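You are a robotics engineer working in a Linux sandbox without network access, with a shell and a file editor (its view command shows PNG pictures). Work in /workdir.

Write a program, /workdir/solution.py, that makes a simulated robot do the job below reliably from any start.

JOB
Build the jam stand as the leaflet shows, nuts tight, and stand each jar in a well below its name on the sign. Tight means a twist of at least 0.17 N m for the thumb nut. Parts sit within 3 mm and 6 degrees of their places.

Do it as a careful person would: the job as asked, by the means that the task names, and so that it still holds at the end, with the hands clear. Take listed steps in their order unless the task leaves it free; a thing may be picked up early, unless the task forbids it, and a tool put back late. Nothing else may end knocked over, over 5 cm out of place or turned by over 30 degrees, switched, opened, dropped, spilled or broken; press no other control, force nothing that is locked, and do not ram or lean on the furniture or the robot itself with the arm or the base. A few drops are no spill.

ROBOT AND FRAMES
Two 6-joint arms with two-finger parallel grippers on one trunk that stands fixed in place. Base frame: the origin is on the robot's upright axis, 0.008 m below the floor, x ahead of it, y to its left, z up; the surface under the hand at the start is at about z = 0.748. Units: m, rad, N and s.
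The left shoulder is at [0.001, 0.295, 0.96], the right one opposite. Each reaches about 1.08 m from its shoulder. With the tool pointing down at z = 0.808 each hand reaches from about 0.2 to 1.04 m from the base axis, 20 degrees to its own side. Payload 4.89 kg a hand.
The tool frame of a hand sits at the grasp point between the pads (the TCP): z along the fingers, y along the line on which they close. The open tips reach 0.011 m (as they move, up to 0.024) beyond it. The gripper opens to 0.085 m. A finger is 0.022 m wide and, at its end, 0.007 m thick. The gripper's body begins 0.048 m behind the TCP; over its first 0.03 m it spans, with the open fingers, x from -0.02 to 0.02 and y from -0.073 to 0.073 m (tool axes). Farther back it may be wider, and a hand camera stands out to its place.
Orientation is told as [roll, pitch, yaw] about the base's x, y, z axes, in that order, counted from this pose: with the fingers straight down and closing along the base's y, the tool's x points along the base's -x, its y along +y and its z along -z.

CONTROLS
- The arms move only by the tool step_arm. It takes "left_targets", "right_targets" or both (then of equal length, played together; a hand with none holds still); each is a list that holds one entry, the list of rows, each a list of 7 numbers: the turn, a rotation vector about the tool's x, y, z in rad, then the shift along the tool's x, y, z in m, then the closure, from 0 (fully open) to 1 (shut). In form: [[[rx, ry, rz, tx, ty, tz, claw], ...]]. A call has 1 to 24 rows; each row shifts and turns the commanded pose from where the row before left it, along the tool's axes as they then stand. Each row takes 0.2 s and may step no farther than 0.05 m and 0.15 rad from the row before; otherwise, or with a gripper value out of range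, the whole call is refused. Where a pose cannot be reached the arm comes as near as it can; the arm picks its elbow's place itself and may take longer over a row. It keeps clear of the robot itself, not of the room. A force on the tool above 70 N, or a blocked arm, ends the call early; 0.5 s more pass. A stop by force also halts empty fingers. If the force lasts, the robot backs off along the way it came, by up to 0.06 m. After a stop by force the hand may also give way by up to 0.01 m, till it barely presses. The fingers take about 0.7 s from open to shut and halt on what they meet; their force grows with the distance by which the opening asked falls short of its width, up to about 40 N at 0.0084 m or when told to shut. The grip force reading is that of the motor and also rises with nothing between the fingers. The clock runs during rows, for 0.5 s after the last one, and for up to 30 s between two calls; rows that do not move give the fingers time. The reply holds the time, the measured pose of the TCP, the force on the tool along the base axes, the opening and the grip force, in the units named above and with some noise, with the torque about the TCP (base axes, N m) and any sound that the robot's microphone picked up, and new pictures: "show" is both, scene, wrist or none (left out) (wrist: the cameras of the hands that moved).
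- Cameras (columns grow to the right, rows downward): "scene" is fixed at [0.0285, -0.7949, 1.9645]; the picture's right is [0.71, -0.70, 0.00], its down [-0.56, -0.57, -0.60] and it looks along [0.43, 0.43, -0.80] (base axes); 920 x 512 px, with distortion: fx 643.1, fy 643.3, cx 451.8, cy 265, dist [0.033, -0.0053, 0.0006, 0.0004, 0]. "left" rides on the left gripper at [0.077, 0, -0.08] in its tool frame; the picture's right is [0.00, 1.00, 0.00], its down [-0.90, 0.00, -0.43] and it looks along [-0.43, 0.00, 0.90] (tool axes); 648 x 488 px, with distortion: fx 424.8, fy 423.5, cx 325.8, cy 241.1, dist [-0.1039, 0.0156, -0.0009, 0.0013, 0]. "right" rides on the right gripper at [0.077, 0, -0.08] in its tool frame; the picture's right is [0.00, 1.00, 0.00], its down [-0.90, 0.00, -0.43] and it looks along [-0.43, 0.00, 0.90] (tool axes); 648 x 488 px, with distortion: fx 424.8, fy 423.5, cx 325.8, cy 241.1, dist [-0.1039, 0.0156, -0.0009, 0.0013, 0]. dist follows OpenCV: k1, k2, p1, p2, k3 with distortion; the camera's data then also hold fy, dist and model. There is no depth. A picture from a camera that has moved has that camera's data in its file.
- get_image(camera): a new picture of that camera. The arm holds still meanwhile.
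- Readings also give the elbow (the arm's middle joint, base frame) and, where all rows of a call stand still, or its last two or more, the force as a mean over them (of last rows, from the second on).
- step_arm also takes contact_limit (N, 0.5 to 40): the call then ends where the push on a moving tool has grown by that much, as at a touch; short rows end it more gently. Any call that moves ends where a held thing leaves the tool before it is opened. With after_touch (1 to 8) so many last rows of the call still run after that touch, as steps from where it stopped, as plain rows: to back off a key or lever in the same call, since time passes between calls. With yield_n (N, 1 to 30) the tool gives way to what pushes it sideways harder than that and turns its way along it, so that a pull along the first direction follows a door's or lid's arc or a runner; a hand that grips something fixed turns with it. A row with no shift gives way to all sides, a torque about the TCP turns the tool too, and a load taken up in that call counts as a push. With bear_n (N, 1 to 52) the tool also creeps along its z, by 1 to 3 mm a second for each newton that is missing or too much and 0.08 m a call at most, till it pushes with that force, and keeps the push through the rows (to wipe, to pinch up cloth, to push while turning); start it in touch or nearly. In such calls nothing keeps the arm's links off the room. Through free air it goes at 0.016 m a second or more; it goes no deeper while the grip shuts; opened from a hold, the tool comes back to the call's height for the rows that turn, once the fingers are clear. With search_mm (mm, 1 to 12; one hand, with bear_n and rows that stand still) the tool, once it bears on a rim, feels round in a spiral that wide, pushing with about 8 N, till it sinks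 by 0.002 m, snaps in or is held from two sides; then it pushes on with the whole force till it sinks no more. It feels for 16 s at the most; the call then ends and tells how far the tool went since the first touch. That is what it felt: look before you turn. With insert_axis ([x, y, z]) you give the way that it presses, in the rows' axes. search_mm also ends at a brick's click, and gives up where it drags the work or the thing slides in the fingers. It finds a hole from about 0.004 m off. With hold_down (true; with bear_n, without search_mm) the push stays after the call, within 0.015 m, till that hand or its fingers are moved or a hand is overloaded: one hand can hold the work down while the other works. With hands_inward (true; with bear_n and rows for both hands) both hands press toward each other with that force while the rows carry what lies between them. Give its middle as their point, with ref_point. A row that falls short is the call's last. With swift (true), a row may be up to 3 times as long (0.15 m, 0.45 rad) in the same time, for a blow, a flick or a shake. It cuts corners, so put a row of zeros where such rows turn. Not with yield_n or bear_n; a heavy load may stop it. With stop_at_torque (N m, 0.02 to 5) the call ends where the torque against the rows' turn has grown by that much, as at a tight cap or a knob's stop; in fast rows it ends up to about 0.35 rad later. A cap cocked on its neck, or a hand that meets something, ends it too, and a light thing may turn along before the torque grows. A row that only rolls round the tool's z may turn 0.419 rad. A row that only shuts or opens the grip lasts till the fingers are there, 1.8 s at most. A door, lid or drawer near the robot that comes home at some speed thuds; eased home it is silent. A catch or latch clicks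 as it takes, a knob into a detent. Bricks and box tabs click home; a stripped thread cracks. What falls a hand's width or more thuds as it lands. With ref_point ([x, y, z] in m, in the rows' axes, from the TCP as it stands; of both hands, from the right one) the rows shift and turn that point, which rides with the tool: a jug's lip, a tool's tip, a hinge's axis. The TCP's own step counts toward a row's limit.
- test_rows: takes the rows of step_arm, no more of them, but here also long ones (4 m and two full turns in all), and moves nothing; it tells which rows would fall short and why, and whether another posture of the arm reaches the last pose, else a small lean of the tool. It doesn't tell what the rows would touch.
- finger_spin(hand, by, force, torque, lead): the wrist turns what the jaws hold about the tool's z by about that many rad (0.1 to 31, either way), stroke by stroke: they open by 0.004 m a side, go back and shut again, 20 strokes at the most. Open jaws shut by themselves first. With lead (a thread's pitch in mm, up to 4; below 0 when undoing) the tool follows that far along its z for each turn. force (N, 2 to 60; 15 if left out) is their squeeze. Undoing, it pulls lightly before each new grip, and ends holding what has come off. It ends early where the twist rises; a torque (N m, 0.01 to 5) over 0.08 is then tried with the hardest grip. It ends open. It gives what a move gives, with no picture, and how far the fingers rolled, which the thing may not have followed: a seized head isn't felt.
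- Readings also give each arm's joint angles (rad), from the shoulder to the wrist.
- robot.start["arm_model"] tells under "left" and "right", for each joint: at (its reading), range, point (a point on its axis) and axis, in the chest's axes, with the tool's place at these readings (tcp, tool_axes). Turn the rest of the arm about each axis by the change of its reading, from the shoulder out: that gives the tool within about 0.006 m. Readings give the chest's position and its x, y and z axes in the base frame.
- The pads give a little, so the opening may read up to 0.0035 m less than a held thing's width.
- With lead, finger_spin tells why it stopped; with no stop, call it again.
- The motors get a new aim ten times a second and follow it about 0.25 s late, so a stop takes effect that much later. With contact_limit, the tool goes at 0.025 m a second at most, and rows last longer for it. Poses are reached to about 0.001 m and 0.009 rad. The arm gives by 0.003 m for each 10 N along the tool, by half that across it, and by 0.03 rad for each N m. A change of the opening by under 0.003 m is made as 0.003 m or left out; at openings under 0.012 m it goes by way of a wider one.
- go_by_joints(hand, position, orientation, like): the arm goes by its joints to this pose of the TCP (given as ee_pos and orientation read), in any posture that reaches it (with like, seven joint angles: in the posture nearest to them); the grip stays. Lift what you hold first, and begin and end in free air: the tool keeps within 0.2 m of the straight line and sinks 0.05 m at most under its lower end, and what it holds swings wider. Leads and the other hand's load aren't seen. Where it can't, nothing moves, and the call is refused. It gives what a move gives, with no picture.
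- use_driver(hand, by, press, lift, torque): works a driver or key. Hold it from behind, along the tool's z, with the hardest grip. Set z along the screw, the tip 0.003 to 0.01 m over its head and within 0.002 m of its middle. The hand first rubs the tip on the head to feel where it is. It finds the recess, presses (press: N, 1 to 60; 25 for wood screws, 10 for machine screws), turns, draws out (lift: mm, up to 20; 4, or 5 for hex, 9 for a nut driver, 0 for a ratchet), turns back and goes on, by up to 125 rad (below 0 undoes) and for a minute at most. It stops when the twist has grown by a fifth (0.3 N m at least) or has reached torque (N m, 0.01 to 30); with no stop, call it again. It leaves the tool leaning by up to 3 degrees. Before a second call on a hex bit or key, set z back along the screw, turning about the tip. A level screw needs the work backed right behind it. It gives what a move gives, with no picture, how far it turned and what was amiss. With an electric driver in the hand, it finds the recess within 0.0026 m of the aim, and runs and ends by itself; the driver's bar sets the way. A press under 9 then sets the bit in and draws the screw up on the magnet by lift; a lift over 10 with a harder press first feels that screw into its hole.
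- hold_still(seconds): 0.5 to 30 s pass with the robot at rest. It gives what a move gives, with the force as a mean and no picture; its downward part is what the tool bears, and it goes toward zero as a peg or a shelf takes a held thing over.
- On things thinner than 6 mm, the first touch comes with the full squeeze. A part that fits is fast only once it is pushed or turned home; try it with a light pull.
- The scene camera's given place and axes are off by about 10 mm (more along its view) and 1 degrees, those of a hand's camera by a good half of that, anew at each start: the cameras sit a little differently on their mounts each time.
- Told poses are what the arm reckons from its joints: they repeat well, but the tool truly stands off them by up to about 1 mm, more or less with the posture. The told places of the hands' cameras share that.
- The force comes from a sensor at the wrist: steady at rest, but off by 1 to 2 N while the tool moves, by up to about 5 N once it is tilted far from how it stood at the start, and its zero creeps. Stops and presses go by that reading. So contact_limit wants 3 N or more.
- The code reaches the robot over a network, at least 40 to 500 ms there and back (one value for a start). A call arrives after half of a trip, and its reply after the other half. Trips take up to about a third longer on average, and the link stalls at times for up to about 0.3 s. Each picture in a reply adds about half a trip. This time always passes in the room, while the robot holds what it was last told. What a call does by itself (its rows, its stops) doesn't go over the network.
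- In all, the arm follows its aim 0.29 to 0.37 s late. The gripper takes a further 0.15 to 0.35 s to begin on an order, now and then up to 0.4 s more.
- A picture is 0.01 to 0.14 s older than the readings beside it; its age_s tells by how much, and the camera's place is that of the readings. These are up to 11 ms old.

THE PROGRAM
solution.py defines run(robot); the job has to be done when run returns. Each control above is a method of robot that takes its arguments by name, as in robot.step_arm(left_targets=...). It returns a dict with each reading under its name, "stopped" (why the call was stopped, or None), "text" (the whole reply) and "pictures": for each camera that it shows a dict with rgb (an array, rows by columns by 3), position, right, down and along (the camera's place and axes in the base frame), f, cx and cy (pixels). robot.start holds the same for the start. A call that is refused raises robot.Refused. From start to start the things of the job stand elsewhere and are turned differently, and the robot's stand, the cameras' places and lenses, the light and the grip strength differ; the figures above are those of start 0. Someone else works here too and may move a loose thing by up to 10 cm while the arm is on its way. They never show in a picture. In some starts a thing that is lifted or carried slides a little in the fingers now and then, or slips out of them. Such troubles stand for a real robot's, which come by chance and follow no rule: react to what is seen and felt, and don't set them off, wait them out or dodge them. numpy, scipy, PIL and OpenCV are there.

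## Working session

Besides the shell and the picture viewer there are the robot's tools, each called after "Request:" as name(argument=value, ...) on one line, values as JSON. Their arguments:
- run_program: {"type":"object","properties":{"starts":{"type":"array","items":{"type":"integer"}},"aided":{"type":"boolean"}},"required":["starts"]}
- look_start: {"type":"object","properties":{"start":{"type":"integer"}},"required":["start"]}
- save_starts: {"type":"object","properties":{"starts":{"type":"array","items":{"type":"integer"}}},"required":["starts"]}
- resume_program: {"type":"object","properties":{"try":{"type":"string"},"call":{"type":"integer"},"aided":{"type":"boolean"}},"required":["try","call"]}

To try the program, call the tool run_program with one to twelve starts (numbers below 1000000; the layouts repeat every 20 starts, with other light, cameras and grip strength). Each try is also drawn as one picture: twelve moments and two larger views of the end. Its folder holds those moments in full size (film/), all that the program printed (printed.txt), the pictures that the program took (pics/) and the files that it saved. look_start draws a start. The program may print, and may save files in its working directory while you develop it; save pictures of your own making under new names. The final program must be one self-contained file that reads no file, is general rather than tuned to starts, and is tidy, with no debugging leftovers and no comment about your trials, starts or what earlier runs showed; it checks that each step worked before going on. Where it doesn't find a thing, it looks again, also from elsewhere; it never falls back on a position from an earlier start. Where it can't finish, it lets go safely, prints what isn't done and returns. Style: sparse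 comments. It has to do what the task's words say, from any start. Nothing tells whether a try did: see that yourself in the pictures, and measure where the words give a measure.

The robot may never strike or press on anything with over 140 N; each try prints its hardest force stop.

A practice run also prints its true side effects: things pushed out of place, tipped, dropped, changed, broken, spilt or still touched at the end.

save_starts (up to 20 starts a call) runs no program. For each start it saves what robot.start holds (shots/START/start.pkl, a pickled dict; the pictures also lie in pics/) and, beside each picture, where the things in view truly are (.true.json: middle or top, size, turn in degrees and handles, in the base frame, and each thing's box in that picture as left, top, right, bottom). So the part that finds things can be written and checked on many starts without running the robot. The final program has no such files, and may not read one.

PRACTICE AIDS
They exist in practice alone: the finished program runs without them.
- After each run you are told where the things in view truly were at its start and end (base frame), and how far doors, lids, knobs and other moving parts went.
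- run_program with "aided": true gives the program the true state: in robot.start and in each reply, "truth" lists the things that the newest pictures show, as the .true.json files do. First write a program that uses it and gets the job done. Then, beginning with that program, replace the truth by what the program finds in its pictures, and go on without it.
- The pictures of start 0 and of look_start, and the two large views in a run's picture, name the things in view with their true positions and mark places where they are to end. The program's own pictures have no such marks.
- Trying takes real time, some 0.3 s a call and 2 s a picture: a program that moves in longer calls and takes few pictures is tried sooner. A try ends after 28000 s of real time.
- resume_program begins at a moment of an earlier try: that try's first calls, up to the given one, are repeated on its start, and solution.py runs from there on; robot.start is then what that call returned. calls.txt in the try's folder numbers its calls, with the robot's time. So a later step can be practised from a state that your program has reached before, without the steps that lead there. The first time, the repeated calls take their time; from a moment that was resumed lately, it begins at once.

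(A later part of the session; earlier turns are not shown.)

```bash
cd /workdir && cat src/f_room.py src/j_job.py
```

```text
# ---------------------------------------------------------------- the room: what is where, and ways through it

KIT = dict(plinth=1, shelf=2, strawberry=2, gooseberry=2, blackberry=2, cheek=2, sign=1, rail=1, apricot=2, nut=4)
RACKED = ("cheek", "sign", "rail")
SQUARE = np.array([(-1, -1), (1, -1), (1, 1), (-1, 1)])
SIZES = np.array([0.005, 0.013, 0.023, 0.05])       # classes of the spheres' radii


class Room:
    def __init__(self, robot):
        self.arms = [Arm(robot, hand) for hand in HANDS]
        self.floor, self.table = 0.745, WORKSPACE
        self.stand, self.loose, self.racks = {}, [], []
        self.clutter, self.palette, self.sweeps = KDTree(np.zeros((1, 3))), None, 0

    @property
    def parts(self):
        return [*self.stand.values(), *self.loose]

    @property
    def scene(self):
        return self.parts + self.racks

    @property
    def plinth(self):
        return self.stand["plinth"]

    @property
    def frame(self):
        return [part for part in self.stand.values() if not part.shape.round]

    def nearer_arm(self, point):
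        """The arm on the point's side; the other one is taken out of its way."""
        arm = self.arms[int(point[1] < 0)]
        self.park(self.other(arm))
        return arm

    def other(self, arm):
        return self.arms[arm is self.arms[0]]

    def gaps(self, centres, radii, without=None):
        """For each pose the least gap from its spheres to the parts or the table, and to anything else."""
        known = gaps_to([part for part in self.scene if part is not without], centres, radii)
        height = centres[..., 2] - radii - self.floor
        known = np.minimum(known, height + 0.005 * ((radii < 0.005) & (height > 0)))
        unknown = self.clutter.query(centres, distance_upper_bound=0.12)[0] - radii - 0.01
        return known.min(-1), np.minimum(unknown.min(-1), 0.06)

    def gap_to_other(self, arm, centres, radii):
        others, sizes = self.other(arm).spheres()
        large = sizes > 0.006
        return np.min([(norm(centres - c) - radii - r).min(-1) for c, r in zip(others[large], sizes[large])], 0)

    def clearance(self, arm, poses, slack):
        """The least gap that the arm and its load keep on a way, and by how much they close in on the clutter."""
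        centres, radii = arm.swept(poses, slack)
        known, unknown = self.gaps(centres, radii, arm.load)
        crowding = min(unknown[0], unknown[-1], 0.024) - unknown.min()
        return min(known.min(), self.gap_to_other(arm, centres, radii).min()), crowding

    def route(self, arm, goal):
        """The poses of the lowest clear way to a goal: up, across and down. None if there is no way."""
        start, best, best_gap = arm.aim, None, -np.inf
        for height in np.arange(min(start[2, 3], goal[2, 3]), max(self.floor + 0.5, start[2, 3] + 0.01), 0.025):
            A, B = (shifted(T, max(0, height - T[2, 3]) * UP) for T in (start, goal))
            across = [within_reach(arm.hand, A), *arm.line(A, B)]
            known, crowding = self.clearance(arm, across, 0.15)
            way = arm.line(start, A) + across[1:] + arm.line(B, goal)
            gap = min(known, 0.028 - crowding / 3, self.gap_to_other(arm, *arm.swept(way, 0)).min() + 0.005)
            if known > 0.005 and gap > best_gap + 0.001:
                best, best_gap = way, gap
            if best_gap > 0.025:
                break
        return best

    def relief(self, without):
        """For each size of sphere a map of the height that it has to keep above."""
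        heights = np.full(grid(WORKSPACE[::2], 0, VOXEL).shape[:2], self.floor + 0.009, np.float32)
        for part in self.scene:
            for polygon, corners in outlines(part, lambda points: (points[:, 1::-1] - WORKSPACE[0, ::-1]) / VOXEL):
                if part is not without:
                    top = apply(part.T, corners)[:, 2].max()
                    heights = np.maximum(heights, cv2.fillConvexPoly(0 * heights, polygon, top + 0.02))
        widths = 2 * np.ceil((SIZES + 0.01) / VOXEL).astype(int) + 1
        return np.array([cv2.dilate(heights, cv2.getStructuringElement(cv2.MORPH_ELLIPSE, (w, w))) for w in widths])

    def low_route(self, arm, goal):
        """The poses of a slow way that keeps a load low over the table, round things rather than over them,
        and off the table's edge. None if there is no such way."""
        start, relief, rng = arm.aim, self.relief(arm.load), np.random.default_rng(0)
        shares = np.r_[0, np.linspace(0, 1, 1 + len(arm.line(start, goal, 0.014))), 1]
        straight = np.array(between(arm.hand, start, goal, shares))
        places, (centres, radii) = straight[:, :3, 3], arm.swept(straight, 0.06)
        waves = np.sin(np.pi * np.outer(shares, (1, 2, 3))) / (1, 2, 3) * (0.05 + norm(places[-1] - places[0]))
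        hang = places[:, None, 2] - centres[..., 2] + radii
        tracks = []
        for size in np.linspace(0, 0.35, 500):
            detour = waves @ rng.normal(0, size, (3, 2))
            cells = np.rint((centres[..., :2] + detour[:, None] - WORKSPACE[0]) / VOXEL).astype(int)
            x, y = np.moveaxis(np.clip(cells, 0, np.subtract(relief.shape[1:], 1)), -1, 0)
            z = np.maximum((relief[np.digitize(radii, SIZES[:-1]), x, y] + hang).max(1), places[:, 2] * (shares % 1 == 0))
            z = ndimage.grey_closing(ndimage.maximum_filter1d(z, 3), 5)
            track = np.vstack([places[0], np.c_[places[:, :2] + detour, z][1:-1], places[-1]])
            risk = 0.02 + track[:, 2] - hang.max(1) - self.floor + 2 * np.maximum(0.08 - depth_in(self.table, track), 0)
            tracks.append((norm(np.diff(track, axis=0)) @ (risk[1:] + risk[:-1]), track))
        for _, track in sorted(tracks, key=lambda entry: entry[0])[:120:4]:
            corners = [within_reach(arm.hand, pose(place, T[:3, :3])) for place, T in zip(track, straight)]
            known, crowding = self.clearance(arm, corners[1:-1], 0.06)
            if known > 0.008 and crowding < 0.008:
                return [T for A, B in zip(corners, corners[1:]) for T in between(
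                    arm.hand, A, B, np.linspace(0, 1, 2 + int(norm(B[:3, 3] - A[:3, 3]) / 0.021))[1:])]
        return None

    def travel(self, arm, goal, tolerance=0.015):
        if norm(arm.T - goal).max() < 0.02 and norm(arm.T[:3, 3] - goal[:3, 3]) < 0.005:
            return
        poses = (arm.load and self.low_route(arm, goal)) or self.route(arm, goal)
        if poses is None:
            raise Trouble(f"there is no clear way for the {arm.hand} arm")
        if arm.fly(poses) or norm(arm.T[:3, 3] - poses[-1][:3, 3]) > tolerance:
            note(arm.reply["text"][-500:])
            raise Trouble(f"the {arm.hand} arm was stopped on its way")

    def park(self, arm):
        self.travel(arm, arm.home)

    def look(self, arm):
        view = arm.look()
        view.mask_spheres(*self.other(arm).spheres())
        return view

    def observe(self, arm, target, heading, slant, distance, unlike=()):
        """A picture of a target from a clear place near the one wished for, or None."""
        options = np.array(list(itertools.product(heading + DEG * np.arange(-90, 91, 15),
                                                  np.clip(slant + DEG * np.array([-12, 0, 12, 24]), 0, 68 * DEG),
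                                                  distance * np.array([1, 1.2, 1.45]))))
        poses = np.array([viewpoint(target, d, h, s) for h, s, d in options])
        posture = Posture(arm.hand, poses)
        spheres = posture.spheres(OPEN)
        known, unknown = self.gaps(*spheres)
        cost = (((options - (heading, slant, distance)) / (25 * DEG, 15 * DEG, 0.08)) ** 2).sum(1)
        cost += 300 * np.maximum(0.04 - unknown, 0)
        sight = unit((poses @ CAMERA_MOUNT)[:, :3, 3] - target)
        for view in unlike:
            cost += 40 * np.maximum(sight @ unit(view.eye - target) - 0.8, 0)
        ray = target + sight[:, None] * np.linspace(0.1, distance, 6)[:, None]
        cost += 10 * (self.gap_to_other(arm, ray, 0.02) < 0)
        cost[~posture.possible | (posture.stretch > 0.806) | (known < 0.04) | (self.gap_to_other(arm, *spheres) < 0.06)] = np.inf
        for index in np.argsort(cost)[:4]:
            if np.isfinite(cost[index]) and self.route(arm, poses[index]):
                self.travel(arm, poses[index], tolerance=0.08)
                if arm.claw:
                    arm.set_fingers(OPEN)
                return self.look(arm)
        return None

    def look_round(self, arm, wishes):
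        views = []
        for wish in wishes:
            views += filter(None, [self.observe(arm, *wish, unlike=views)])
        return views

    def sweep(self, slant=0.0):
        """Pictures that cover the whole table."""
        views = []
        for arm in self.arms:
            self.park(self.other(arm))
            arm.set_fingers(OPEN)
            s = arm.side
            for x, y, heading, lean in ((0.66, 0.05, 0, 14), (0.87, 0.05, -20, 28), (0.87, 0.28, 0, 28),
                                        (0.87, 0.5, 20, 28), (0.66, 0.3, 0, 14), (0.66, 0.52, 0, 14)):
                goal = viewpoint((x, s * y, self.floor), 0.52, s * heading * DEG, lean * DEG + slant)
                self.travel(arm, within_reach(arm.hand, goal))
                views.append(arm.look())
        return views

    def survey(self):
        """Finds the plinth, calibrates the cameras on it, then finds the other parts."""
        views = self.sweep()
        for arm in self.arms:
            arm.camera.balance([view for view in views if view.camera is arm.camera])
        self.table = table_outline(views, self.floor)
        plinth = next(guesses("plinth", views, self.table, self.floor), None)
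        if plinth is None:
            raise Trouble("the plinth is not to be seen")
        self.clutter = KDTree(clutter_points(views, [plinth], self.table, self.floor))
        for arm in self.arms[::-1]:
            s, facing = arm.side, yaw_of(plinth.T)
            target = apply(plinth.T, (-0.02, s * 0.1, 0.01))
            for heading, slant in ((-115, 25), (-60, 42), (0, 42), (50, 22)):
                views += self.look_round(arm, [(target, facing + s * heading * DEG, slant * DEG, 0.36)])
            self.park(arm)
        parts = [plinth]
        calibrate(parts, views, (16, 8, 4, 2), 15, by_colour=True)
        for _ in range(2):
            for arm in self.arms:
                own = [view for view in views if view.camera is arm.camera]
                search(parts, own, Freedom(own, 4, (0.4, 0.4, 0.3)), parts, 18)
            calibrate(parts, views, (2, 1))
        for view in views:
            view.free = view.mask_fingers()
        if evidence(plinth, views, parts) < 0.5:
            raise Trouble("the plinth could not be measured")
        for kind, number in list(KIT.items())[1:]:
            parts += find(kind, number, views, parts, self.table, plinth.T[2, 3] + 0.003 * (kind in RACKED))
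        calibrate(parts, views, (2, 1, 0.5))
        calibrate(parts, views, (0.7, 0.3), wobble=1)
        self.stand, self.loose, self.floor = dict(plinth=plinth), parts[1:], plinth.T[2, 3]
        self.clutter = KDTree(clutter_points(views, parts, self.table, self.floor))
        self.palette = Palette(views, parts)
        note("survey", [(p.kind, p.T[:3, 3].round(4).tolist(), round(evidence(p, views, parts), 2)) for p in parts])

    def look_over(self, point, distance):
        """Pictures of a place from above and from three sides."""
        arm = self.nearer_arm(point)
        return self.look_round(arm, [(point, -arm.side * heading * DEG, slant * DEG, distance)
                                     for heading, slant in ((20, 8), (100, 38), (10, 42), (-70, 35))])

    def recover(self, kind, views, near, reach):
        """Takes a close look wherever the views hint at a missing part, till it is found."""
        for peak in itertools.islice(Volume(kind, views, self, near, reach).peaks(), 3):
            close = self.look_over(peak, 0.19 + 1.5 * SHAPES[kind].radius)
            part = find_fallen(kind, close or views, self, peak)
            note(dump("close", Part(kind, pose(peak)), close, self, part))
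            if part:
                self.loose.append(part)
                return

    def find_missing(self, kind):
        """Searches the whole table again, from other angles, if a part of the kind is not accounted for."""
        missing = KIT[kind] - sum(part.kind == kind for part in self.parts)
        if missing:
            self.sweeps += 1
            views = self.sweep((0, -12, 12)[self.sweeps % 3] * DEG)
            for _ in range(missing):
                self.recover(kind, views, self.plinth.middle, 1.0)

    def move_stand(self, T):
        change = T @ inverse(self.plinth.T)
        for part in self.stand.values():
            part.T = change @ part.T

    def follow_stand(self, views):
        """Lays the stand, as far as it is built, on the views; finds it anew if it has been moved."""
        stand, base, results = list(self.stand.values()), self.plinth.T, []
        elsewhere = itertools.islice(guesses("plinth", views, base[:2, 3] + 0.13 * SQUARE, self.floor), 3)
        for guess in itertools.chain([self.plinth], elsewhere):
            if results:
                self.move_stand(guess.T if guess.T[:3, 0] @ base[:3, 0] > 0 else guess.T @ HALF_TURN)
                fit(self.frame, views, [resting(stand, 12, 0, 5)], self.scene, (12, 6, 3), by_colour=True)
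            search(self.frame, views, resting(stand, 2, 0, 0.7), self.scene, 10)
            fit(self.frame, views, [resting(stand, 1, 0, 0.3)], self.scene)
            results.append((agreement(self.frame, views, self.scene) - 0.1 * bool(results), self.plinth.T))
            note("  stand", (self.plinth.T - base)[:2, 3] / MM, results[-1][0])
            if results[-1][0] > 0.72:
                break
        score, T = max(results, key=lambda result: result[0])
        self.move_stand(T if score > 0.55 else base)
        if score <= 0.55:
            raise Trouble("the stand is not where it was")

    def seated(self, part, place, views):
        """Whether the views show the part in its place on the stand."""
        part.T = place
        stand, scene = [*self.stand.values(), part], [*self.scene, part]
        freedoms = [resting([part], 0.4, 0.2, 0.15), resting(stand, 1, 0, 0.3)]
        fit(self.frame + [part], views, freedoms + [Freedom([view], 0.5, 0.05) for view in views], scene, (2, 1, 0.4))
        note("  placed", (inverse(place) @ part.T)[:3, 3] / MM, "ev %.2f %.2f" % (agreement([part], views, scene), evidence(part, views, scene)))
        note(show("placed", views, self.frame + [part], scene))
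        score = (agreement([part], views, scene) + evidence(part, views, scene)) / 2
        return score > 0.53 and not upside_down(part, views, scene)


# ---------------------------------------------------------------- the job

class Job:
    def __init__(self, robot):
        self.robot, self.room = robot, Room(robot)
        self.planner, self.handler = Planner(self.room), Handler(self.room)
        self.jams, self.jar_order, self.plan = JAMS, (JAMS, JAMS), None

    def inspect(self, part, sight, reader):
        """What the reader makes of a part's face. Sight is the heading, in the part's frame, along which it is seen."""
        room, views, reading = self.room, [], None
        arm = room.nearer_arm(part.middle)
        target = apply(part.T, part.shape.middle - yawed(sight)[:3, 0] * part.shape.high)
        for aside, slant in ((0, 35), (0, 22), (0, 14), (50, 35), (-50, 35)):
            if not reading:
                heading = wrap(yaw_of(part.T) + sight + aside * DEG)
                views += room.look_round(arm, [(target, heading, slant * DEG, 0.29)])
                reading = reader(part, views, room.scene)
        return reading

    def read_face(self, part, sight, reader):
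        """Finds the marked face of a part, on the robot's side first, and turns the part's frame to suit."""
        if np.cos(yaw_of(part.T) + sight) < 0:
            part.T = part.T @ HALF_TURN
        for _ in range(2):
            reading = self.inspect(part, sight, reader)
            if not reading:
                part.T = part.T @ HALF_TURN
            if reading is not None:
                return reading
        raise Trouble(f"the front of the {part.kind} cannot be made out")

    def prepare(self):
        room = self.room
        room.survey()
        self.read_face(room.plinth, 0, shows_label)
        for kind in KIT:
            room.find_missing(kind)
        for part in room.loose:
            if part.kind == "sign":
                self.jams = self.read_face(part, -np.pi / 2, read_sign)
            if part.kind in ("sign", "cheek") and part.T[2, 3] > room.floor + 0.0025:
                offset = (0, RACK_PITCH / 2 * (part.kind == "sign"), -0.005)
                room.racks.append(Part(part.kind + " rack", part.T @ pose(offset)))
        ways = {jam: sorted(norm(part.middle - room.plinth.middle) for part in room.loose if part.kind == jam)
                for jam in JAMS}
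        self.jar_order = [sorted(JAMS, key=lambda jam: ways[jam][turn:]) for turn in (0, 1)]

    def slot(self, side):
        plinth = self.room.plinth.T
        return plinth @ pose(np.array([0, SIDE[side] * np.sign(plinth[1, 1]) * SPAN, 20 - SLOT[2]]) * MM)

    def on_cheek(self, side, x, z):
        return self.room.stand[f"{side} cheek"].T @ pose(np.array([x, 0, z]) * MM)

    def across(self, x, z):
        a, b = (self.on_cheek(side, x, z)[:3, 3] for side in HANDS)
        along = (a - b) * np.sign(self.room.plinth.T[1, 1])
        return pose((a + b) / 2) @ yawed(np.arctan2(along[1], along[0]))

    def well(self, level, jam):
        x = WELLS[self.jams.index(jam)]
        return self.room.stand[f"{level} shelf"].T @ pose(np.array([x, 0, 14 - WELL[1]]) * MM)

    def steps(self):
        """The leaflet's steps: a name, the kind of part, and a function that tells its place."""
        steps = [(f"{side} cheek", "cheek", partial(self.slot, side)) for side in HANDS]
        sunk = NOTCH[2] + HALVING[1]
        steps.append(("rail", "rail", partial(self.across, -NOTCH[0], STEPS[0] - sunk)))
        for level, x, z in zip(("lower", "upper"), STUDS, STEPS):
            steps.append((f"{level} shelf", "shelf", partial(self.across, x, z)))
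            steps += [(f"{level} {side} nut", "nut", partial(self.on_cheek, side, x, z + 14)) for side in HANDS]
        steps.append(("sign", "sign", partial(self.across, NOTCH[0], 135 - sunk)))
        for level, jams in zip(("upper", "lower"), self.jar_order):
            steps += [(f"{level} {jam} jar", jam, partial(self.well, level, jam)) for jam in jams]
        return steps

    def choose(self, kind, place):
        """The next move toward getting a part of the kind to its place. A part that has strayed goes first."""
        room, planner = self.room, self.planner
        parts = [part for part in room.loose if part.kind == kind]
        if not parts:
            raise Trouble(f"no {kind} is to be seen")
        halt = partial(self.slot, "right") if kind == "cheek" and "left cheek" not in room.stand else None
        plans = [plan for plan in (planner.toward(part, place, halt) for part in parts) if plan.cost < np.inf]
        if plans:
            plan = min(plans, key=lambda p: (not p.part.strayed, p.cost + 30 * norm(p.part.middle - place()[:3, 3])))
        else:
            plan = planner.make_room(parts[0], place)
        if plan.cost == np.inf:
            raise Lost(parts[0], "cannot be grasped where it lies")
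        note("==", plan.part.kind, plan.arm.hand, "cost %.1f tilt %.0f" % (plan.cost, np.arcsin(plan.grip[2, 0]) / DEG), plan.grip[:3, 3] / MM, "handover" if plan.sequel else "relay" * (plan.place is not place), "t", plan.arm.reply["time"])
        return plan

    def install(self, name, kind, place):
        room, handler = self.room, self.handler
        for _ in range(6):
            if not any(arm.load for arm in room.arms):
                note(checkpoint(self, "%s %d" % (name, _calls[0])) if any(p.strayed for p in room.loose) else None)
                self.plan = self.choose(kind, place)
                handler.pick(self.plan)
            if self.plan.sequel:
                handler.hand_over(self.plan)
                self.plan = self.plan.sequel
            plan = self.plan
            if plan.place()[2, 3] < room.floor + 0.003:
                handler.set_down(plan.arm, plan.place() @ plan.put)
                continue
            handler.put(plan)
            if plan.place is place:
                room.loose.remove(plan.part)
                room.stand[name] = plan.part
                return
        raise Trouble(f"the {kind} takes too many moves")

    def retrieve(self, part, name, kind, place):
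        """Looks round for a part that was lost, and for any other that it has disturbed."""
        room, near = self.room, part.middle
        for arm in room.arms:
            if norm(arm.T[:3, 3] - near) < 0.2:
                self.handler.release(arm)
        room.loose.remove(part)
        views = room.look_over(np.r_[near[:2], room.floor + 0.03], 0.44)
        note(dump("lost", part, views, room))
        if views and part.kind == kind != "nut" and norm((near - place()[:3, 3])[:2]) < 0.03:
            if room.seated(part, place(), views):
                room.stand[name] = part
                return
        gone = [other for other in room.loose if is_gone(other, views, room.scene)]
        room.loose = [other for other in room.loose if other not in gone]
        for missing in [part, *gone]:
            room.recover(missing.kind, views, near, 0.35)

    def complete(self, name, kind, place):
        """Carries out one step, and tries again where it goes wrong."""
        room, lost, troubles = self.room, None, Counter()
        while name not in room.stand:
            if max(troubles.values(), default=0) == 5:
                raise Stuck(f"the {name} could not be fitted")
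            try:
                if lost in room.loose:
                    self.retrieve(lost, name, kind, place)
                if name not in room.stand:
                    room.find_missing(kind)
                    self.install(name, kind, place)
            except (Trouble, self.robot.Refused) as trouble:
                print(f"{name}: {trouble}")
                note("!!", name, trouble)
                lost = getattr(trouble, "part", None)
                troubles[str(trouble) if isinstance(trouble, Trouble) else "refused"] += 1

    def withdraw(self):
        """Sets down whatever is still held and takes both hands clear."""
        room = self.room
        for arm in sorted(room.arms, key=lambda arm: arm.load is None):
            try:
                if arm.load:
                    self.handler.set_down(arm, self.planner.free_spot(arm.load))
                room.park(arm)
            except (Trouble, self.robot.Refused) as trouble:
                print(trouble)


def run(robot):
    job = Job(robot)
    try:
        job.prepare()
        for step in job.steps():
            note(checkpoint(job, step[0]))
            job.complete(*step)
    except (Stuck, Trouble, robot.Refused) as trouble:
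        print(f"Stopped: {trouble}")
    job.withdraw()
    undone = [name for name, _, _ in job.steps() if name not in job.room.stand]
    print("Not done: " + ", ".join(undone) if undone else "The stand is built and stocked.")
```

```bash
cd /workdir && cat src/g_plan.py src/h_handle.py
```

```text
# ---------------------------------------------------------------- choosing a hand and a grasp

HOLDS = dict(  # where the pads' lowest corner goes on a part, x and z in mm, and the price of that hold
    cheek=((18, 64, 0), (18, 72, 2), (0, 64, 3), (40, 72, 5)),
    rail=((0, 14, 0), (0, 17, 1), (40, 15, 2), (-40, 15, 2), (0, 21.5, 45)),
    sign=((0, 49, 0), (0, 61, 3), (25, 55, 5), (-25, 55, 5)),
    shelf=((0, 2, 0), (20, 2, 4), (-20, 2, 4), (40, 2, 12), (-40, 2, 12)),
    nut=((0, 3, 0), (5, 1.5, 15), (-5, 1.5, 15), (0, 10, 20)),
    **dict.fromkeys(JAMS, ((0, 14, 0), (0, 23, 2), (0, 32, 6))))
EDGE_HOLDS = dict(  # where the fingers can span a part that lies on its side: x, lower and upper z, in mm
    cheek=[(x, 0, STEPS[0]) for x in (-33, -78)],
    rail=[(x, 0, 26) for x in (-80, -45, 0, 45, 80)],
    sign=[(x, HALVING[1], 85) for x in (-SPAN, SPAN)],
    shelf=[(x, 0, 14) for x in (-54, 54)],
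    nut=[(x, 0, NUT[1]) for x in (-4, 0, 4)],
    **dict.fromkeys(JAMS, [(x, 0, JAR[1]) for x in (-8, 0, 8)]))
ENTRY = dict(cheek=0.012, rail=0.027, sign=0.027, shelf=0.022, nut=0.008, **dict.fromkeys(JAMS, 0.008))
BACK = pose((0, 0, -0.11))


class Plan:
    """An arm, its tool's pose on a part, where the part goes, and how it is turned when picked and when put.
    With a sequel, the place is in the air and the other arm carries on from there."""

    def __init__(self, cost=np.inf, arm=None, part=None, grip=None, place=None, pick=None, put=None, sequel=None):
        self.cost, self.arm, self.part, self.grip = cost, arm, part, grip
        self.place, self.pick, self.put, self.sequel = place, pick, put, sequel

    def __lt__(self, other):
        return self.cost < other.cost


def pinches(width, holds, tilts, flips):
    """Tool poses that come down z and close across y, each with its price."""
    pads = pose((0, 0, 0.011 - tip_reach(width)))
    for (x, z, price), tilt, flip in itertools.product(holds, np.multiply(tilts, DEG), flips):
        middle = np.array([x, 0, z + 11 * (np.cos(tilt) + abs(np.sin(tilt)))]) * MM
        yield pose(middle) @ pitched(tilt) @ yawed(flip) @ TOOL_DOWN @ pads, price + (tilt / (18 * DEG)) ** 2


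def top_grasps(part, tilts=range(-48, 49, 8)):
    body = hand_spheres(part.shape.width)
    body = body[body[:, 3] > 0.012]
    flips = (0, np.pi) if part.kind in ("cheek", "sign") else (0,)
    return [(grip, price) for grip, price in pinches(part.shape.width, HOLDS[part.kind], tilts, flips)
            if (part.shape.distance(apply(grip, body[:, :3])) > body[:, 3] + 0.005).all()]


def bottom_grasps(part):
    over = pose(2 * part.shape.middle) @ rolled(np.pi)
    return [(over @ grip, price) for grip, price in top_grasps(part) if part.kind != "cheek"]


def edge_grasps(part):
    grasps, depth = [], part.shape.high[1] / MM - min(part.shape.width / MM - 1.7, 25)
    for (x, low, high), side in itertools.product(EDGE_HOLDS[part.kind], (-1, 1)):
        face = pose((0, 0, (low + high) / 2 * MM)) @ rolled(side * np.pi / 2)
        tilts = [45 * np.sign(x)] if part.kind == "sign" else range(-45, 46, 15)
        grasps += [(face @ grip, price)
                   for grip, price in pinches((high - low) * MM, [(x, depth, 6 + abs(x) / 30)], tilts, (0, np.pi))]
    return grasps


def lying_grasps(part):
    """The grasps in which a round part can be laid on its side."""
    ends = [(yawed(np.pi / 2) @ grip, price) for grip, price in edge_grasps(part)]
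    return bottom_grasps(part) + ends + top_grasps(part, range(-120, -59, 15))


def way_out(poses):
    """The steepest direction along the pads, in which they come to a part."""
    across = poses[..., :3, 1]
    return unit(UP - across[..., 2:] * across)


def span(part, grip):
    """How wide the part is between the pads."""
    if abs(grip[2, 1]) < 0.7:
        return part.shape.width
    _, low, high = EDGE_HOLDS[part.kind][0]
    return (high - low) * MM


def hands_gap(part, first, second):
    """The least gap between two hands that hold a part, with their fingers a little open."""
    a, b = (hand_spheres(min(span(part, grip) + 0.02, OPEN)) for grip in (first, second))
    apart = norm(apply(first, a[:, :3])[:, None] - apply(second, b[:, :3]))
    return (apart - a[:, 3:] - b[:, 3]).min()


def symmetries(part):
    count = 24 if part.shape.round else 1 if part.kind in ("cheek", "sign") else 2
    return [yawed(2 * np.pi * i / count) for i in range(count)]


def on_its_side(shape):
    return pose(shape.high[1] * UP) @ pitched(np.pi / 2) @ pose(-shape.middle)


def pick_variants(part):
    """The ways a part may stand when the fingers have closed on it, with prices. The rail stands so close
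    to the sign that the hand has to lean it away, as far as its rack allows."""
    leans = (0, 10, -10) if part.kind == "rail" else (0,)
    return [(pose(0.005 * UP, (lean * DEG, 0, 0)) @ pose(-0.005 * UP) @ S, abs(lean))
            for S in symmetries(part) for lean in leans]


class Planner:
    def __init__(self, room):
        self.room = room

    def prices(self, arm, part, poses, width, roll_weight=1):
        """How awkward each tool pose on a part is; infinite where it is out of reach or collides."""
        poses = np.array(poses)
        able = Posture(arm.hand, pose((ENTRY[part.kind] + 0.006) * UP) @ poses).possible & (poses[:, 2, 2] < -0.35)
        prices = np.full(len(poses), np.inf)
        if able.any():
            posture = Posture(arm.hand, poses[able])
            centres, radii = posture.spheres(width + 0.007)
            if part.strayed:
                centres = np.hstack([centres + back * way_out(poses[able])[:, None] for back in (0, 0.02, 0.04, 0.06)])
                radii = np.tile(radii, 4)
            known, unknown = self.room.gaps(centres, radii, without=part)
            strain = Posture(arm.hand, pose(0.08 * UP) @ poses[able]).stretch - 0.8
            prices[able] = (np.where(known > 0.0005, (np.maximum(0.009 - known, 0) / 0.002) ** 2, np.inf)
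                            + (np.maximum(0.03 - unknown, 0) / 0.012) ** 2 + (np.maximum(strain, 0) / 0.012) ** 2
                            + roll_weight * (posture.roll / (100 * DEG)) ** 2)
        return prices

    def direct(self, part, place, grasps, rest=np.eye(4), roll_weight=1):
        """The best way to bring a part to a place in one of the grasps."""
        picks, pick_prices = zip(*pick_variants(part))
        goal, puts, plan = place(), [S @ rest for S in symmetries(part)], Plan()
        for (grip, price), arm in itertools.product(sorted(grasps, key=lambda grasp: grasp[1]), self.room.arms):
            if price < plan.cost:
                take = self.prices(arm, part, [part.T @ S @ grip for S in picks], span(part, grip)) + pick_prices
                if price + take.min() < plan.cost:
                    give = self.prices(arm, part, [goal @ S @ grip for S in puts], span(part, grip), roll_weight)
                    plan = min(plan, Plan(price + take.min() + give.min(), arm, part, grip, place,
                                          picks[take.argmin()], puts[give.argmin()]))
        return plan

    def meeting(self, part, giver, first, second):
        """The best pose, and its price, for a part that both hands hold from above, the giver with the first grip."""
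        room, (across, down) = self.room, unit(np.array([first[:3, 2] - second[:3, 2], first[:3, 2] + second[:3, 2]]))
        frame = pose((first + second)[:3, 3] / 2, np.array([np.cross(down, across), across, -down]).T)
        places = np.array(list(itertools.product(np.arange(0.5, 0.95, 0.08), np.arange(-0.3, 0.31, 0.1),
                                                 room.floor + np.array([0.08, 0.13, 0.19, 0.26, 0.33]))))
        poses = np.array([pose(place) @ yawed(yaw * DEG) for place in places[depth_in(room.table, places) > 0.1]
                          for yaw in 90 * (1 + giver.side) + np.arange(-60, 61, 20)]) @ inverse(frame)
        cost = 60 * (poses @ frame)[:, 2, 3] - 60 * room.floor
        points = part.shape.rims[::6, :3] @ poses[:, :3, :3].swapaxes(1, 2) + poses[:, None, :3, 3]
        cost[np.minimum(*room.gaps(points, np.array(0.03), part)) < 0] = np.inf
        for arm, grip in ((giver, first), (room.other(giver), second), (room.other(giver), second @ BACK)):
            cost[~Posture(arm.hand, poses @ grip).possible] = np.inf
            cost[cost < np.inf] += 3 * self.prices(arm, part, poses[cost < np.inf] @ grip, span(part, grip))
        return poses[cost.argmin()], cost.min()

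    def handover(self, part, place):
        """The best way for one hand to lift a fallen part, and for the other to take it on to a place."""
        pairs, puts, grasps = [], symmetries(part), top_grasps(part)
        firsts = edge_grasps(part) + [(S @ grip, price) for grip, price in grasps + bottom_grasps(part) for S in puts]
        for giver, taker in itertools.permutations(self.room.arms):
            takes = [(price + self.prices(giver, part, [part.T @ grip], span(part, grip))[0], grip)
                     for grip, price in firsts]
            takes = sorted((take for take in takes if take[0] < np.inf), key=lambda take: take[0])[:12]
            for grip, price in grasps if takes else ():
                give = price + self.prices(taker, part, [place() @ S @ grip for S in puts], part.shape.width)
                for (cost, first), pick in itertools.product(takes if give.min() < np.inf else (), puts):
                    apart = first[:3, 2] @ (pick @ grip)[:3, 2]
                    if -0.45 < apart < 0.45 and hands_gap(part, first, pick @ grip) > 0.012:
                        sequel = Plan(0, taker, part, grip, place, pick, puts[give.argmin()])
                        pairs.append(Plan(cost + give.min(), giver, part, first, None, np.eye(4), None, sequel))
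        pairs = sorted(pairs)[:60:4]
        for plan in pairs:
            T, price = self.meeting(part, plan.arm, plan.grip, plan.sequel.pick @ plan.sequel.grip)
            plan.place, plan.cost = T.copy, plan.cost + price + 20
        return min(pairs, default=Plan())

    def toward(self, part, place, halt=None):
        """The best plan that takes a part to its place or, failing that, to where it can be grasped anew."""
        def onward():
            if part.kind == "nut":
                return self.direct(part, place, top_grasps(part, [0])[:1], roll_weight=6)
            return self.direct(part, place, top_grasps(part))

        plans = [onward()]
        if plans[0].cost > 40:
            halt = halt or self.free_spot(part).copy
            first = self.direct(part, halt, top_grasps(part))
            if first.cost > 40 and part.shape.round:
                first = min(first, self.direct(part, halt, lying_grasps(part), on_its_side(part.shape)))
            elif first.cost > 40:
                plans.append(self.handover(part, place))
                first = min(first, self.handover(part, halt))
            origin, part.T = part.T, halt()
            first.cost += 25 + onward().cost
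            plans, part.T = plans + [first], origin
        return min(plans)

    def make_room(self, part, place):
        """A plan that moves a neighbour aside which keeps the hands from a part."""
        plans = [Plan()]
        for other in sorted(self.room.loose, key=lambda other: part.distance(apply(other.T, other.shape.core)).min())[1:4]:
            spot = self.free_spot(other)
            plan = self.direct(other, spot.copy, top_grasps(other))
            origin, other.T = other.T, spot
            plan.cost += self.toward(part, place).cost
            plans, other.T = plans + [plan], origin
        return min(plans)

    def free_spot(self, part):
        """An open place on the table that both arms reach."""
        places = grid(WORKSPACE[::2], self.room.floor, 0.02).reshape(-1, 3)
        places = places[depth_in(self.room.table, places) > 0.05]
        far = np.max([norm(places[:, :2] - (0.06, 0.42 * side)) for side in (-1, 1)], 0)
        best_score, best = -np.inf, None
        outline = part.shape.rims[::8, :3]
        for yaw in (0,) if part.shape.round else np.arange(0, np.pi, 15 * DEG):
            points = places[far < 0.95, None] + apply(yawed(yaw), outline)
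            gap = gaps_to([other for other in self.room.scene if other is not part], points, 0, 0.08).min(1)
            gap = np.minimum(gap, np.minimum(self.room.clutter.query(points)[0], depth_in(self.room.table, points)).min(1))
            score = gap - 0.3 * np.maximum(far[far < 0.95] - 0.87, 0) - 0.02 * far[far < 0.95]
            if score.max() > best_score:
                best_score, best = score.max(), pose(places[far < 0.95][score.argmax()]) @ yawed(yaw)
        return best


# ---------------------------------------------------------------- handling one part

HOVER = 0.028
SLACK = 0.008
TIGHT = 0.28                    # N m, with a margin over the 0.17 asked for
THREAD = 12 * np.pi             # the turn that takes a nut from the stud's tip to its seat


def side_steps(kind, rings):
    """Steps along and across a part that lead round the place where it was held up."""
    places, notched = [np.zeros(3)], kind in ("rail", "sign")
    for radius in (0.8, 1.5, 2.2, 3.0)[:rings + 2 * notched]:
        angles = 2 * np.pi * np.arange(0, 1, 1 / (4 if notched else round(7 * radius))) + np.pi / 2
        places += [radius * MM * np.array([np.cos(angle), np.sin(angle), 0]) for angle in angles] + places[:1]
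    return np.diff(places, axis=0) * dict(cheek=(0.6, 1, 0), nut=1.7).get(kind, 1)


class Handler:
    def __init__(self, room):
        self.room = room

    def grasp(self, plan, way):
        """Brings the open fingers round the part, from the direction given, and shuts them on it."""
        arm, part = plan.arm, plan.part
        goal = part.T @ plan.pick @ plan.grip
        arm.slide(shifted(goal, 0.05 * way))
        if arm.feel(goal, 6) and (arm.T - goal)[:3, 3] @ way > 0.003:
            raise Lost(part, "or something beside it was in the fingers' way")
        arm.set_fingers(0)
        note("  closed", arm.opening, arm.wrench, arm.read("grip_force"))
        if abs(arm.opening - span(part, plan.grip) + 0.001) > 0.0035:
            raise Lost(part, "was not between the fingers")
        grip, across = inverse(part.T @ plan.pick) @ arm.T, plan.grip[:3, 1]
        centred = grip[:3, 3] - across * ((grip - plan.grip)[:3, 3] @ across)
        arm.load, arm.grip = part, pose(centred, swing(grip[:3, 1], across)) @ pose(turn=grip[:3, :3])

    def pick(self, plan):
        room, arm, part = self.room, plan.arm, plan.part
        room.park(room.other(arm))
        arm.set_fingers(span(part, plan.grip) + SLACK)
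        way = way_out(part.T @ plan.pick @ plan.grip)
        room.travel(arm, shifted(part.T @ plan.pick @ plan.grip, 0.07 * way))
        before, views = part.T, [arm.look()]
        score = settle(part, views, room.scene, rise=0.2)
        note("pick", part.kind, arm.hand, "evidence %.2f" % score, (part.T - before)[:3, 3] / MM)
        if score < 0.5 or norm(part.T[:3, 3] - before[:3, 3]) > 0.007:
            note(show("moved", views, [part], room.scene))
            raise Lost(part, "is not where it was")
        for other in room.loose:
            if is_gone(other, views, room.scene):
                note(show("gone", views, [other], room.scene))
                raise Lost(other, "has been moved")
        self.grasp(plan, way)
        axis = (part.T @ plan.pick)[:3, 2]
        lift = (0.025 if part.kind in RACKED else 0.014) * (axis if axis[2] > 0.97 else UP)
        if arm.feel(shifted(arm.aim, lift), 15):
            raise Lost(part, "did not come free")

    def hand_over(self, plan):
        room, part, giver, sequel = self.room, plan.part, plan.arm, plan.sequel
        room.travel(giver, plan.place() @ plan.grip)
        sequel.arm.set_fingers(part.shape.width + 2.5 * SLACK)
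        room.travel(sequel.arm, part.T @ sequel.pick @ sequel.grip @ BACK)
        views, pads = [room.look(arm) for arm in room.arms], giver.T @ pose((0, 0, 0.016))
        search([part], views, Freedom([part], (2, 1, 2), (1, 4, 1), pads), room.scene, 25)
        fit([part], views, [Freedom([part], 2, 2, pads)], room.scene, (2, 1, 0.5))
        note("  handover slid", (giver.grip @ inverse(giver.T) @ part.T)[:3, 3] / MM, turn_of(giver.grip @ inverse(giver.T) @ part.T) / DEG, evidence(part, views, room.scene))
        note(show("handover", views, [part], room.scene))
        if evidence(part, views, room.scene) < 0.5:
            raise Trouble(f"the {part.kind} cannot be made out in the {giver.hand} hand")
        self.grasp(sequel, -(part.T @ sequel.pick @ sequel.grip)[:3, 2])
        giver.load = None
        giver.set_fingers(giver.opening + 1.5 * SLACK)
        giver.slide(giver.aim @ BACK)

    def watch(self, helper, goal, load):
        """The other hand's pictures of a load that hangs over its place."""
        s, facing = helper.side, wrap(2 * yaw_of(self.room.plinth.T)) / 2
        target = goal[:3, 3] + 0.04 * UP + (0 if load.shape.round else 0.07 * s * goal[1, 0] * goal[:3, 0])
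        return self.room.look_round(helper, [(target, facing - s * 88 * DEG, 45 * DEG, 0.3),
                                             (target, facing - s * 25 * DEG, 50 * DEG, 0.33)])

    def gauge(self, arm, others):
        """Measures where the load is in the fingers, where it may have slid, together with the stand below it."""
        room, load, own = self.room, arm.load, arm.look()
        views, pads = [own, *others], arm.T @ pose((0, 0, 0.012))
        room.follow_stand(views)
        start, results = load.T, []
        for sunk in MM * np.array([0, 0, 6, 12, 18, 24, 30]):
            load.T = shifted(start, -sunk * UP)
            if load.distance(pads[:3, 3]) > 0.014:
                break
            if results:
                search([load], views, Freedom([load], (4, 0, 4), (0, 4, 0), pads), room.scene, 15)
            fit([load], views, [Freedom([load], (2, 0.3, 2), (0.3, 2, 0.3), pads)], room.scene, (2, 1))
            results.append((agreement([load], views, room.scene), load.T))
            if results[-1][0] > 0.8:
                break
        score, load.T = max(results, key=lambda result: result[0], default=(0, start))
        freedoms = [Freedom([load], (1, 0.3, 1), (0.3, 1, 0.3), pads), Freedom([own, load], 0.5, 0.05, pads),
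                    resting(list(room.stand.values()), 1, 0, 0.3)]
        freedoms += [resting([part], 0.4, 0.1, 0.15) for part in room.frame[1:]]
        freedoms += [Freedom([view], 0.5, 0.05) for view in others]
        fit(room.frame + [load], views, freedoms, room.scene, (1.5, 1, 0.4))
        note("  gauge", len(views), "slid", (arm.grip @ inverse(arm.T) @ load.T)[:3, 3] / MM, turn_of(arm.grip @ inverse(arm.T) @ load.T) / DEG,
             "ev", np.array([r[0] for r in results]), "%.2f" % agreement([room.plinth], views, room.scene))
        note(show(load.kind, views, room.frame + [load], room.scene))
        arm.grip = inverse(load.T) @ arm.T

    def line_up(self, arm, T):
        """Brings the load exactly to a pose in free air, and returns the force and moment felt there."""
        arm.align(shifted(T, 0.0054 * UP) @ arm.grip, 0.01 if arm.load.shape.round else 0.0011)
        return np.mean([arm.nudge((*0.6 * (T - arm.load.T)[:2, 3], -0.0018)) for _ in range(3)], 0)

    def lower(self, arm, goal, effort):
        """Lowers the load into its seat, one end first, and tries close beside wherever it is held up.
        Returns whether it came to rest on the seat."""
        load, down = arm.load, -0.0015 * UP
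        half = np.inf if load.shape.round else min(load.shape.high[0], SPAN * MM)
        slope = 0 if load.shape.round else 0.029
        zero = self.line_up(arm, shifted(goal, (ENTRY[load.kind] + 0.003 + 0.12 * slope) * UP) @ pitched(slope))
        held_at, steps, shifts = np.inf, iter(()), [down]
        for _ in range(110):
            force, moment = (arm.nudge(*shifts) - zero).reshape(2, 3)
            height, shifts = load.T[2, 3] - goal[2, 3], [down]
            note("     .", (inverse(goal) @ load.T)[:3, 3] / MM, force @ goal[:3, :3], moment @ goal[:3, :3])
            if slope and height < 0.0062:
                arm.play([arm.aim @ inverse(arm.grip) @ pitched(-slope) @ arm.grip])
                slope = 0
            elif force[2] + abs(moment @ goal[:3, 1]) / half > 0.9 + effort:
                if height < 0.003:
                    return True
                if height < held_at - 0.003:
                    held_at, steps = height, iter(side_steps(load.kind, effort))
                step = next(steps, None)
                note("    held at %.1f" % (height / MM))
                if step is None:
                    break
                lift = (0.0015 + 0.0003 * np.clip(force[2], 0, 8)) * UP
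                shifts = [lift, goal[:3, :3] @ step + 0.0005 * UP, -lift - 0.0005 * UP]
            elif height < -0.003:
                break
        return False

    def set_on_stud(self, arm, goal, effort):
        """Feels the stud's tip with the nut's face, then looks for the place where the nut sinks deeper."""
        aside = 0.003 * goal[:3, 1]
        zero = self.line_up(arm, shifted(goal, aside + (ENTRY["nut"] + 0.003) * UP))
        heights = []
        for step in (-aside, *side_steps("nut", effort), None):
            if not any((arm.nudge(-0.0013 * UP) - zero)[2] > 2.5 for _ in range(9)):
                return False
            heights.append(arm.load.T[2, 3] - goal[2, 3])
            note("    held at %.1f" % (heights[-1] / MM))
            if heights[-1] < max(heights) - 0.0013:
                return True
            if step is not None:
                arm.nudge((0.003 + (arm.T - arm.aim)[2, 3]) * UP, step)
        return False

    def nut_height(self, arm, nut, goal):
        """How far the nut on its stud stands above its seat."""
        room, views, results = self.room, [arm.look()], []
        for guess in (0, 0.003, 0.006):
            nut.T = shifted(goal, guess * UP)
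            fit([nut], views, [resting([nut], 0.7, 1.5, 0)], room.scene, (1.5, 0.7, 0.3))
            results.append((agreement([nut], views, room.scene), nut.T))
        score, nut.T = max(results, key=lambda result: result[0])
        note("  nut at", (inverse(goal) @ nut.T)[:3, 3] / MM, "ev %.2f" % score)
        if score < 0.4:
            note(show("spin", views, [nut], room.scene))
            raise Lost(nut, "came off its stud")
        return nut.T[2, 3] - goal[2, 3]

    def screw(self, arm, goal):
        """Spins the nut down till it has twice taken the full twist. A nut that jams is taken off again."""
        nut, arm.load = arm.load, None
        rolled = firm = 0
        for _ in range(9):
            slipping = rolled > 1.3 * THREAD
            stopped = arm.spin(3 if firm or slipping else 31, 0.8 * TIGHT if slipping else TIGHT)
            rolled += arm.reply["fingers rolled"]
            note("  spin", (inverse(goal) @ arm.T)[:3, 3] / MM, sounds(arm.reply))
            down = self.nut_height(arm, nut, goal) < (0.004 if rolled > 0.85 * THREAD else 0.0025)
            firm += down and "torque asked" in stopped
            if firm == 2:
                return True
            arm.slide(pose(nut.T[:3, 3] + (0.0055 + tip_reach(nut.shape.width)) * UP)
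                      @ yawed(yaw_of(arm.T @ TOOL_DOWN)) @ TOOL_DOWN)
            if "twist" in stopped and not down:
                break
        if firm:
            return True
        for _ in range(4):
            arm.spin(-31, 2 * TIGHT)
            note("  unspin", sounds(arm.reply), arm.opening)
            if arm.opening < nut.shape.width + 0.002:
                arm.load, arm.claw = nut, 1.0
                return False
        raise Stuck("a nut is stuck on its stud")

    def release(self, arm):
        """Opens the fingers a little and draws the hand straight up."""
        if arm.claw == 1:
            arm.load = None
            arm.set_fingers(arm.opening + SLACK)
        arm.slide(shifted(arm.aim, 0.07 * UP), 0.01)

    def put(self, plan):
        room, arm, part, place = self.room, plan.arm, plan.part, plan.place
        helper, hover = room.other(arm), (ENTRY[part.kind] + HOVER) * UP
        room.park(helper)
        room.travel(arm, shifted(place() @ plan.put @ arm.grip, hover))
        for effort in (1, 2, 3):
            self.gauge(arm, self.watch(helper, place(), part))
            goal = place() @ plan.put
            astray = norm((part.T - goal)[:2, 3]) > 0.012
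            if astray or effort > 1:
                room.park(helper)
            if astray:
                room.travel(arm, shifted(goal @ arm.grip, hover))
                continue
            if part.kind == "nut":
                if self.set_on_stud(arm, goal, effort) and self.screw(arm, goal):
                    break
            elif self.lower(arm, goal, effort):
                break
            arm.feel(shifted(arm.aim, hover - (part.T - goal)[2, 3] * UP), 12)
        else:
            raise Trouble(f"the {part.kind} does not go into its place")
        self.release(arm)
        if not room.seated(part, goal @ inverse(plan.put), [arm.look(), room.look(helper)]):
            raise Lost(part, "is not in its place")

    def set_down(self, arm, spot):
        """Stands the load on the table."""
        part = arm.load
        self.room.park(self.room.other(arm))
        self.room.travel(arm, shifted(spot @ arm.grip, 0.035 * UP))
        arm.feel(shifted(arm.aim, -0.042 * UP), 4, 0.002)
        self.release(arm)
        part.T = spot
```

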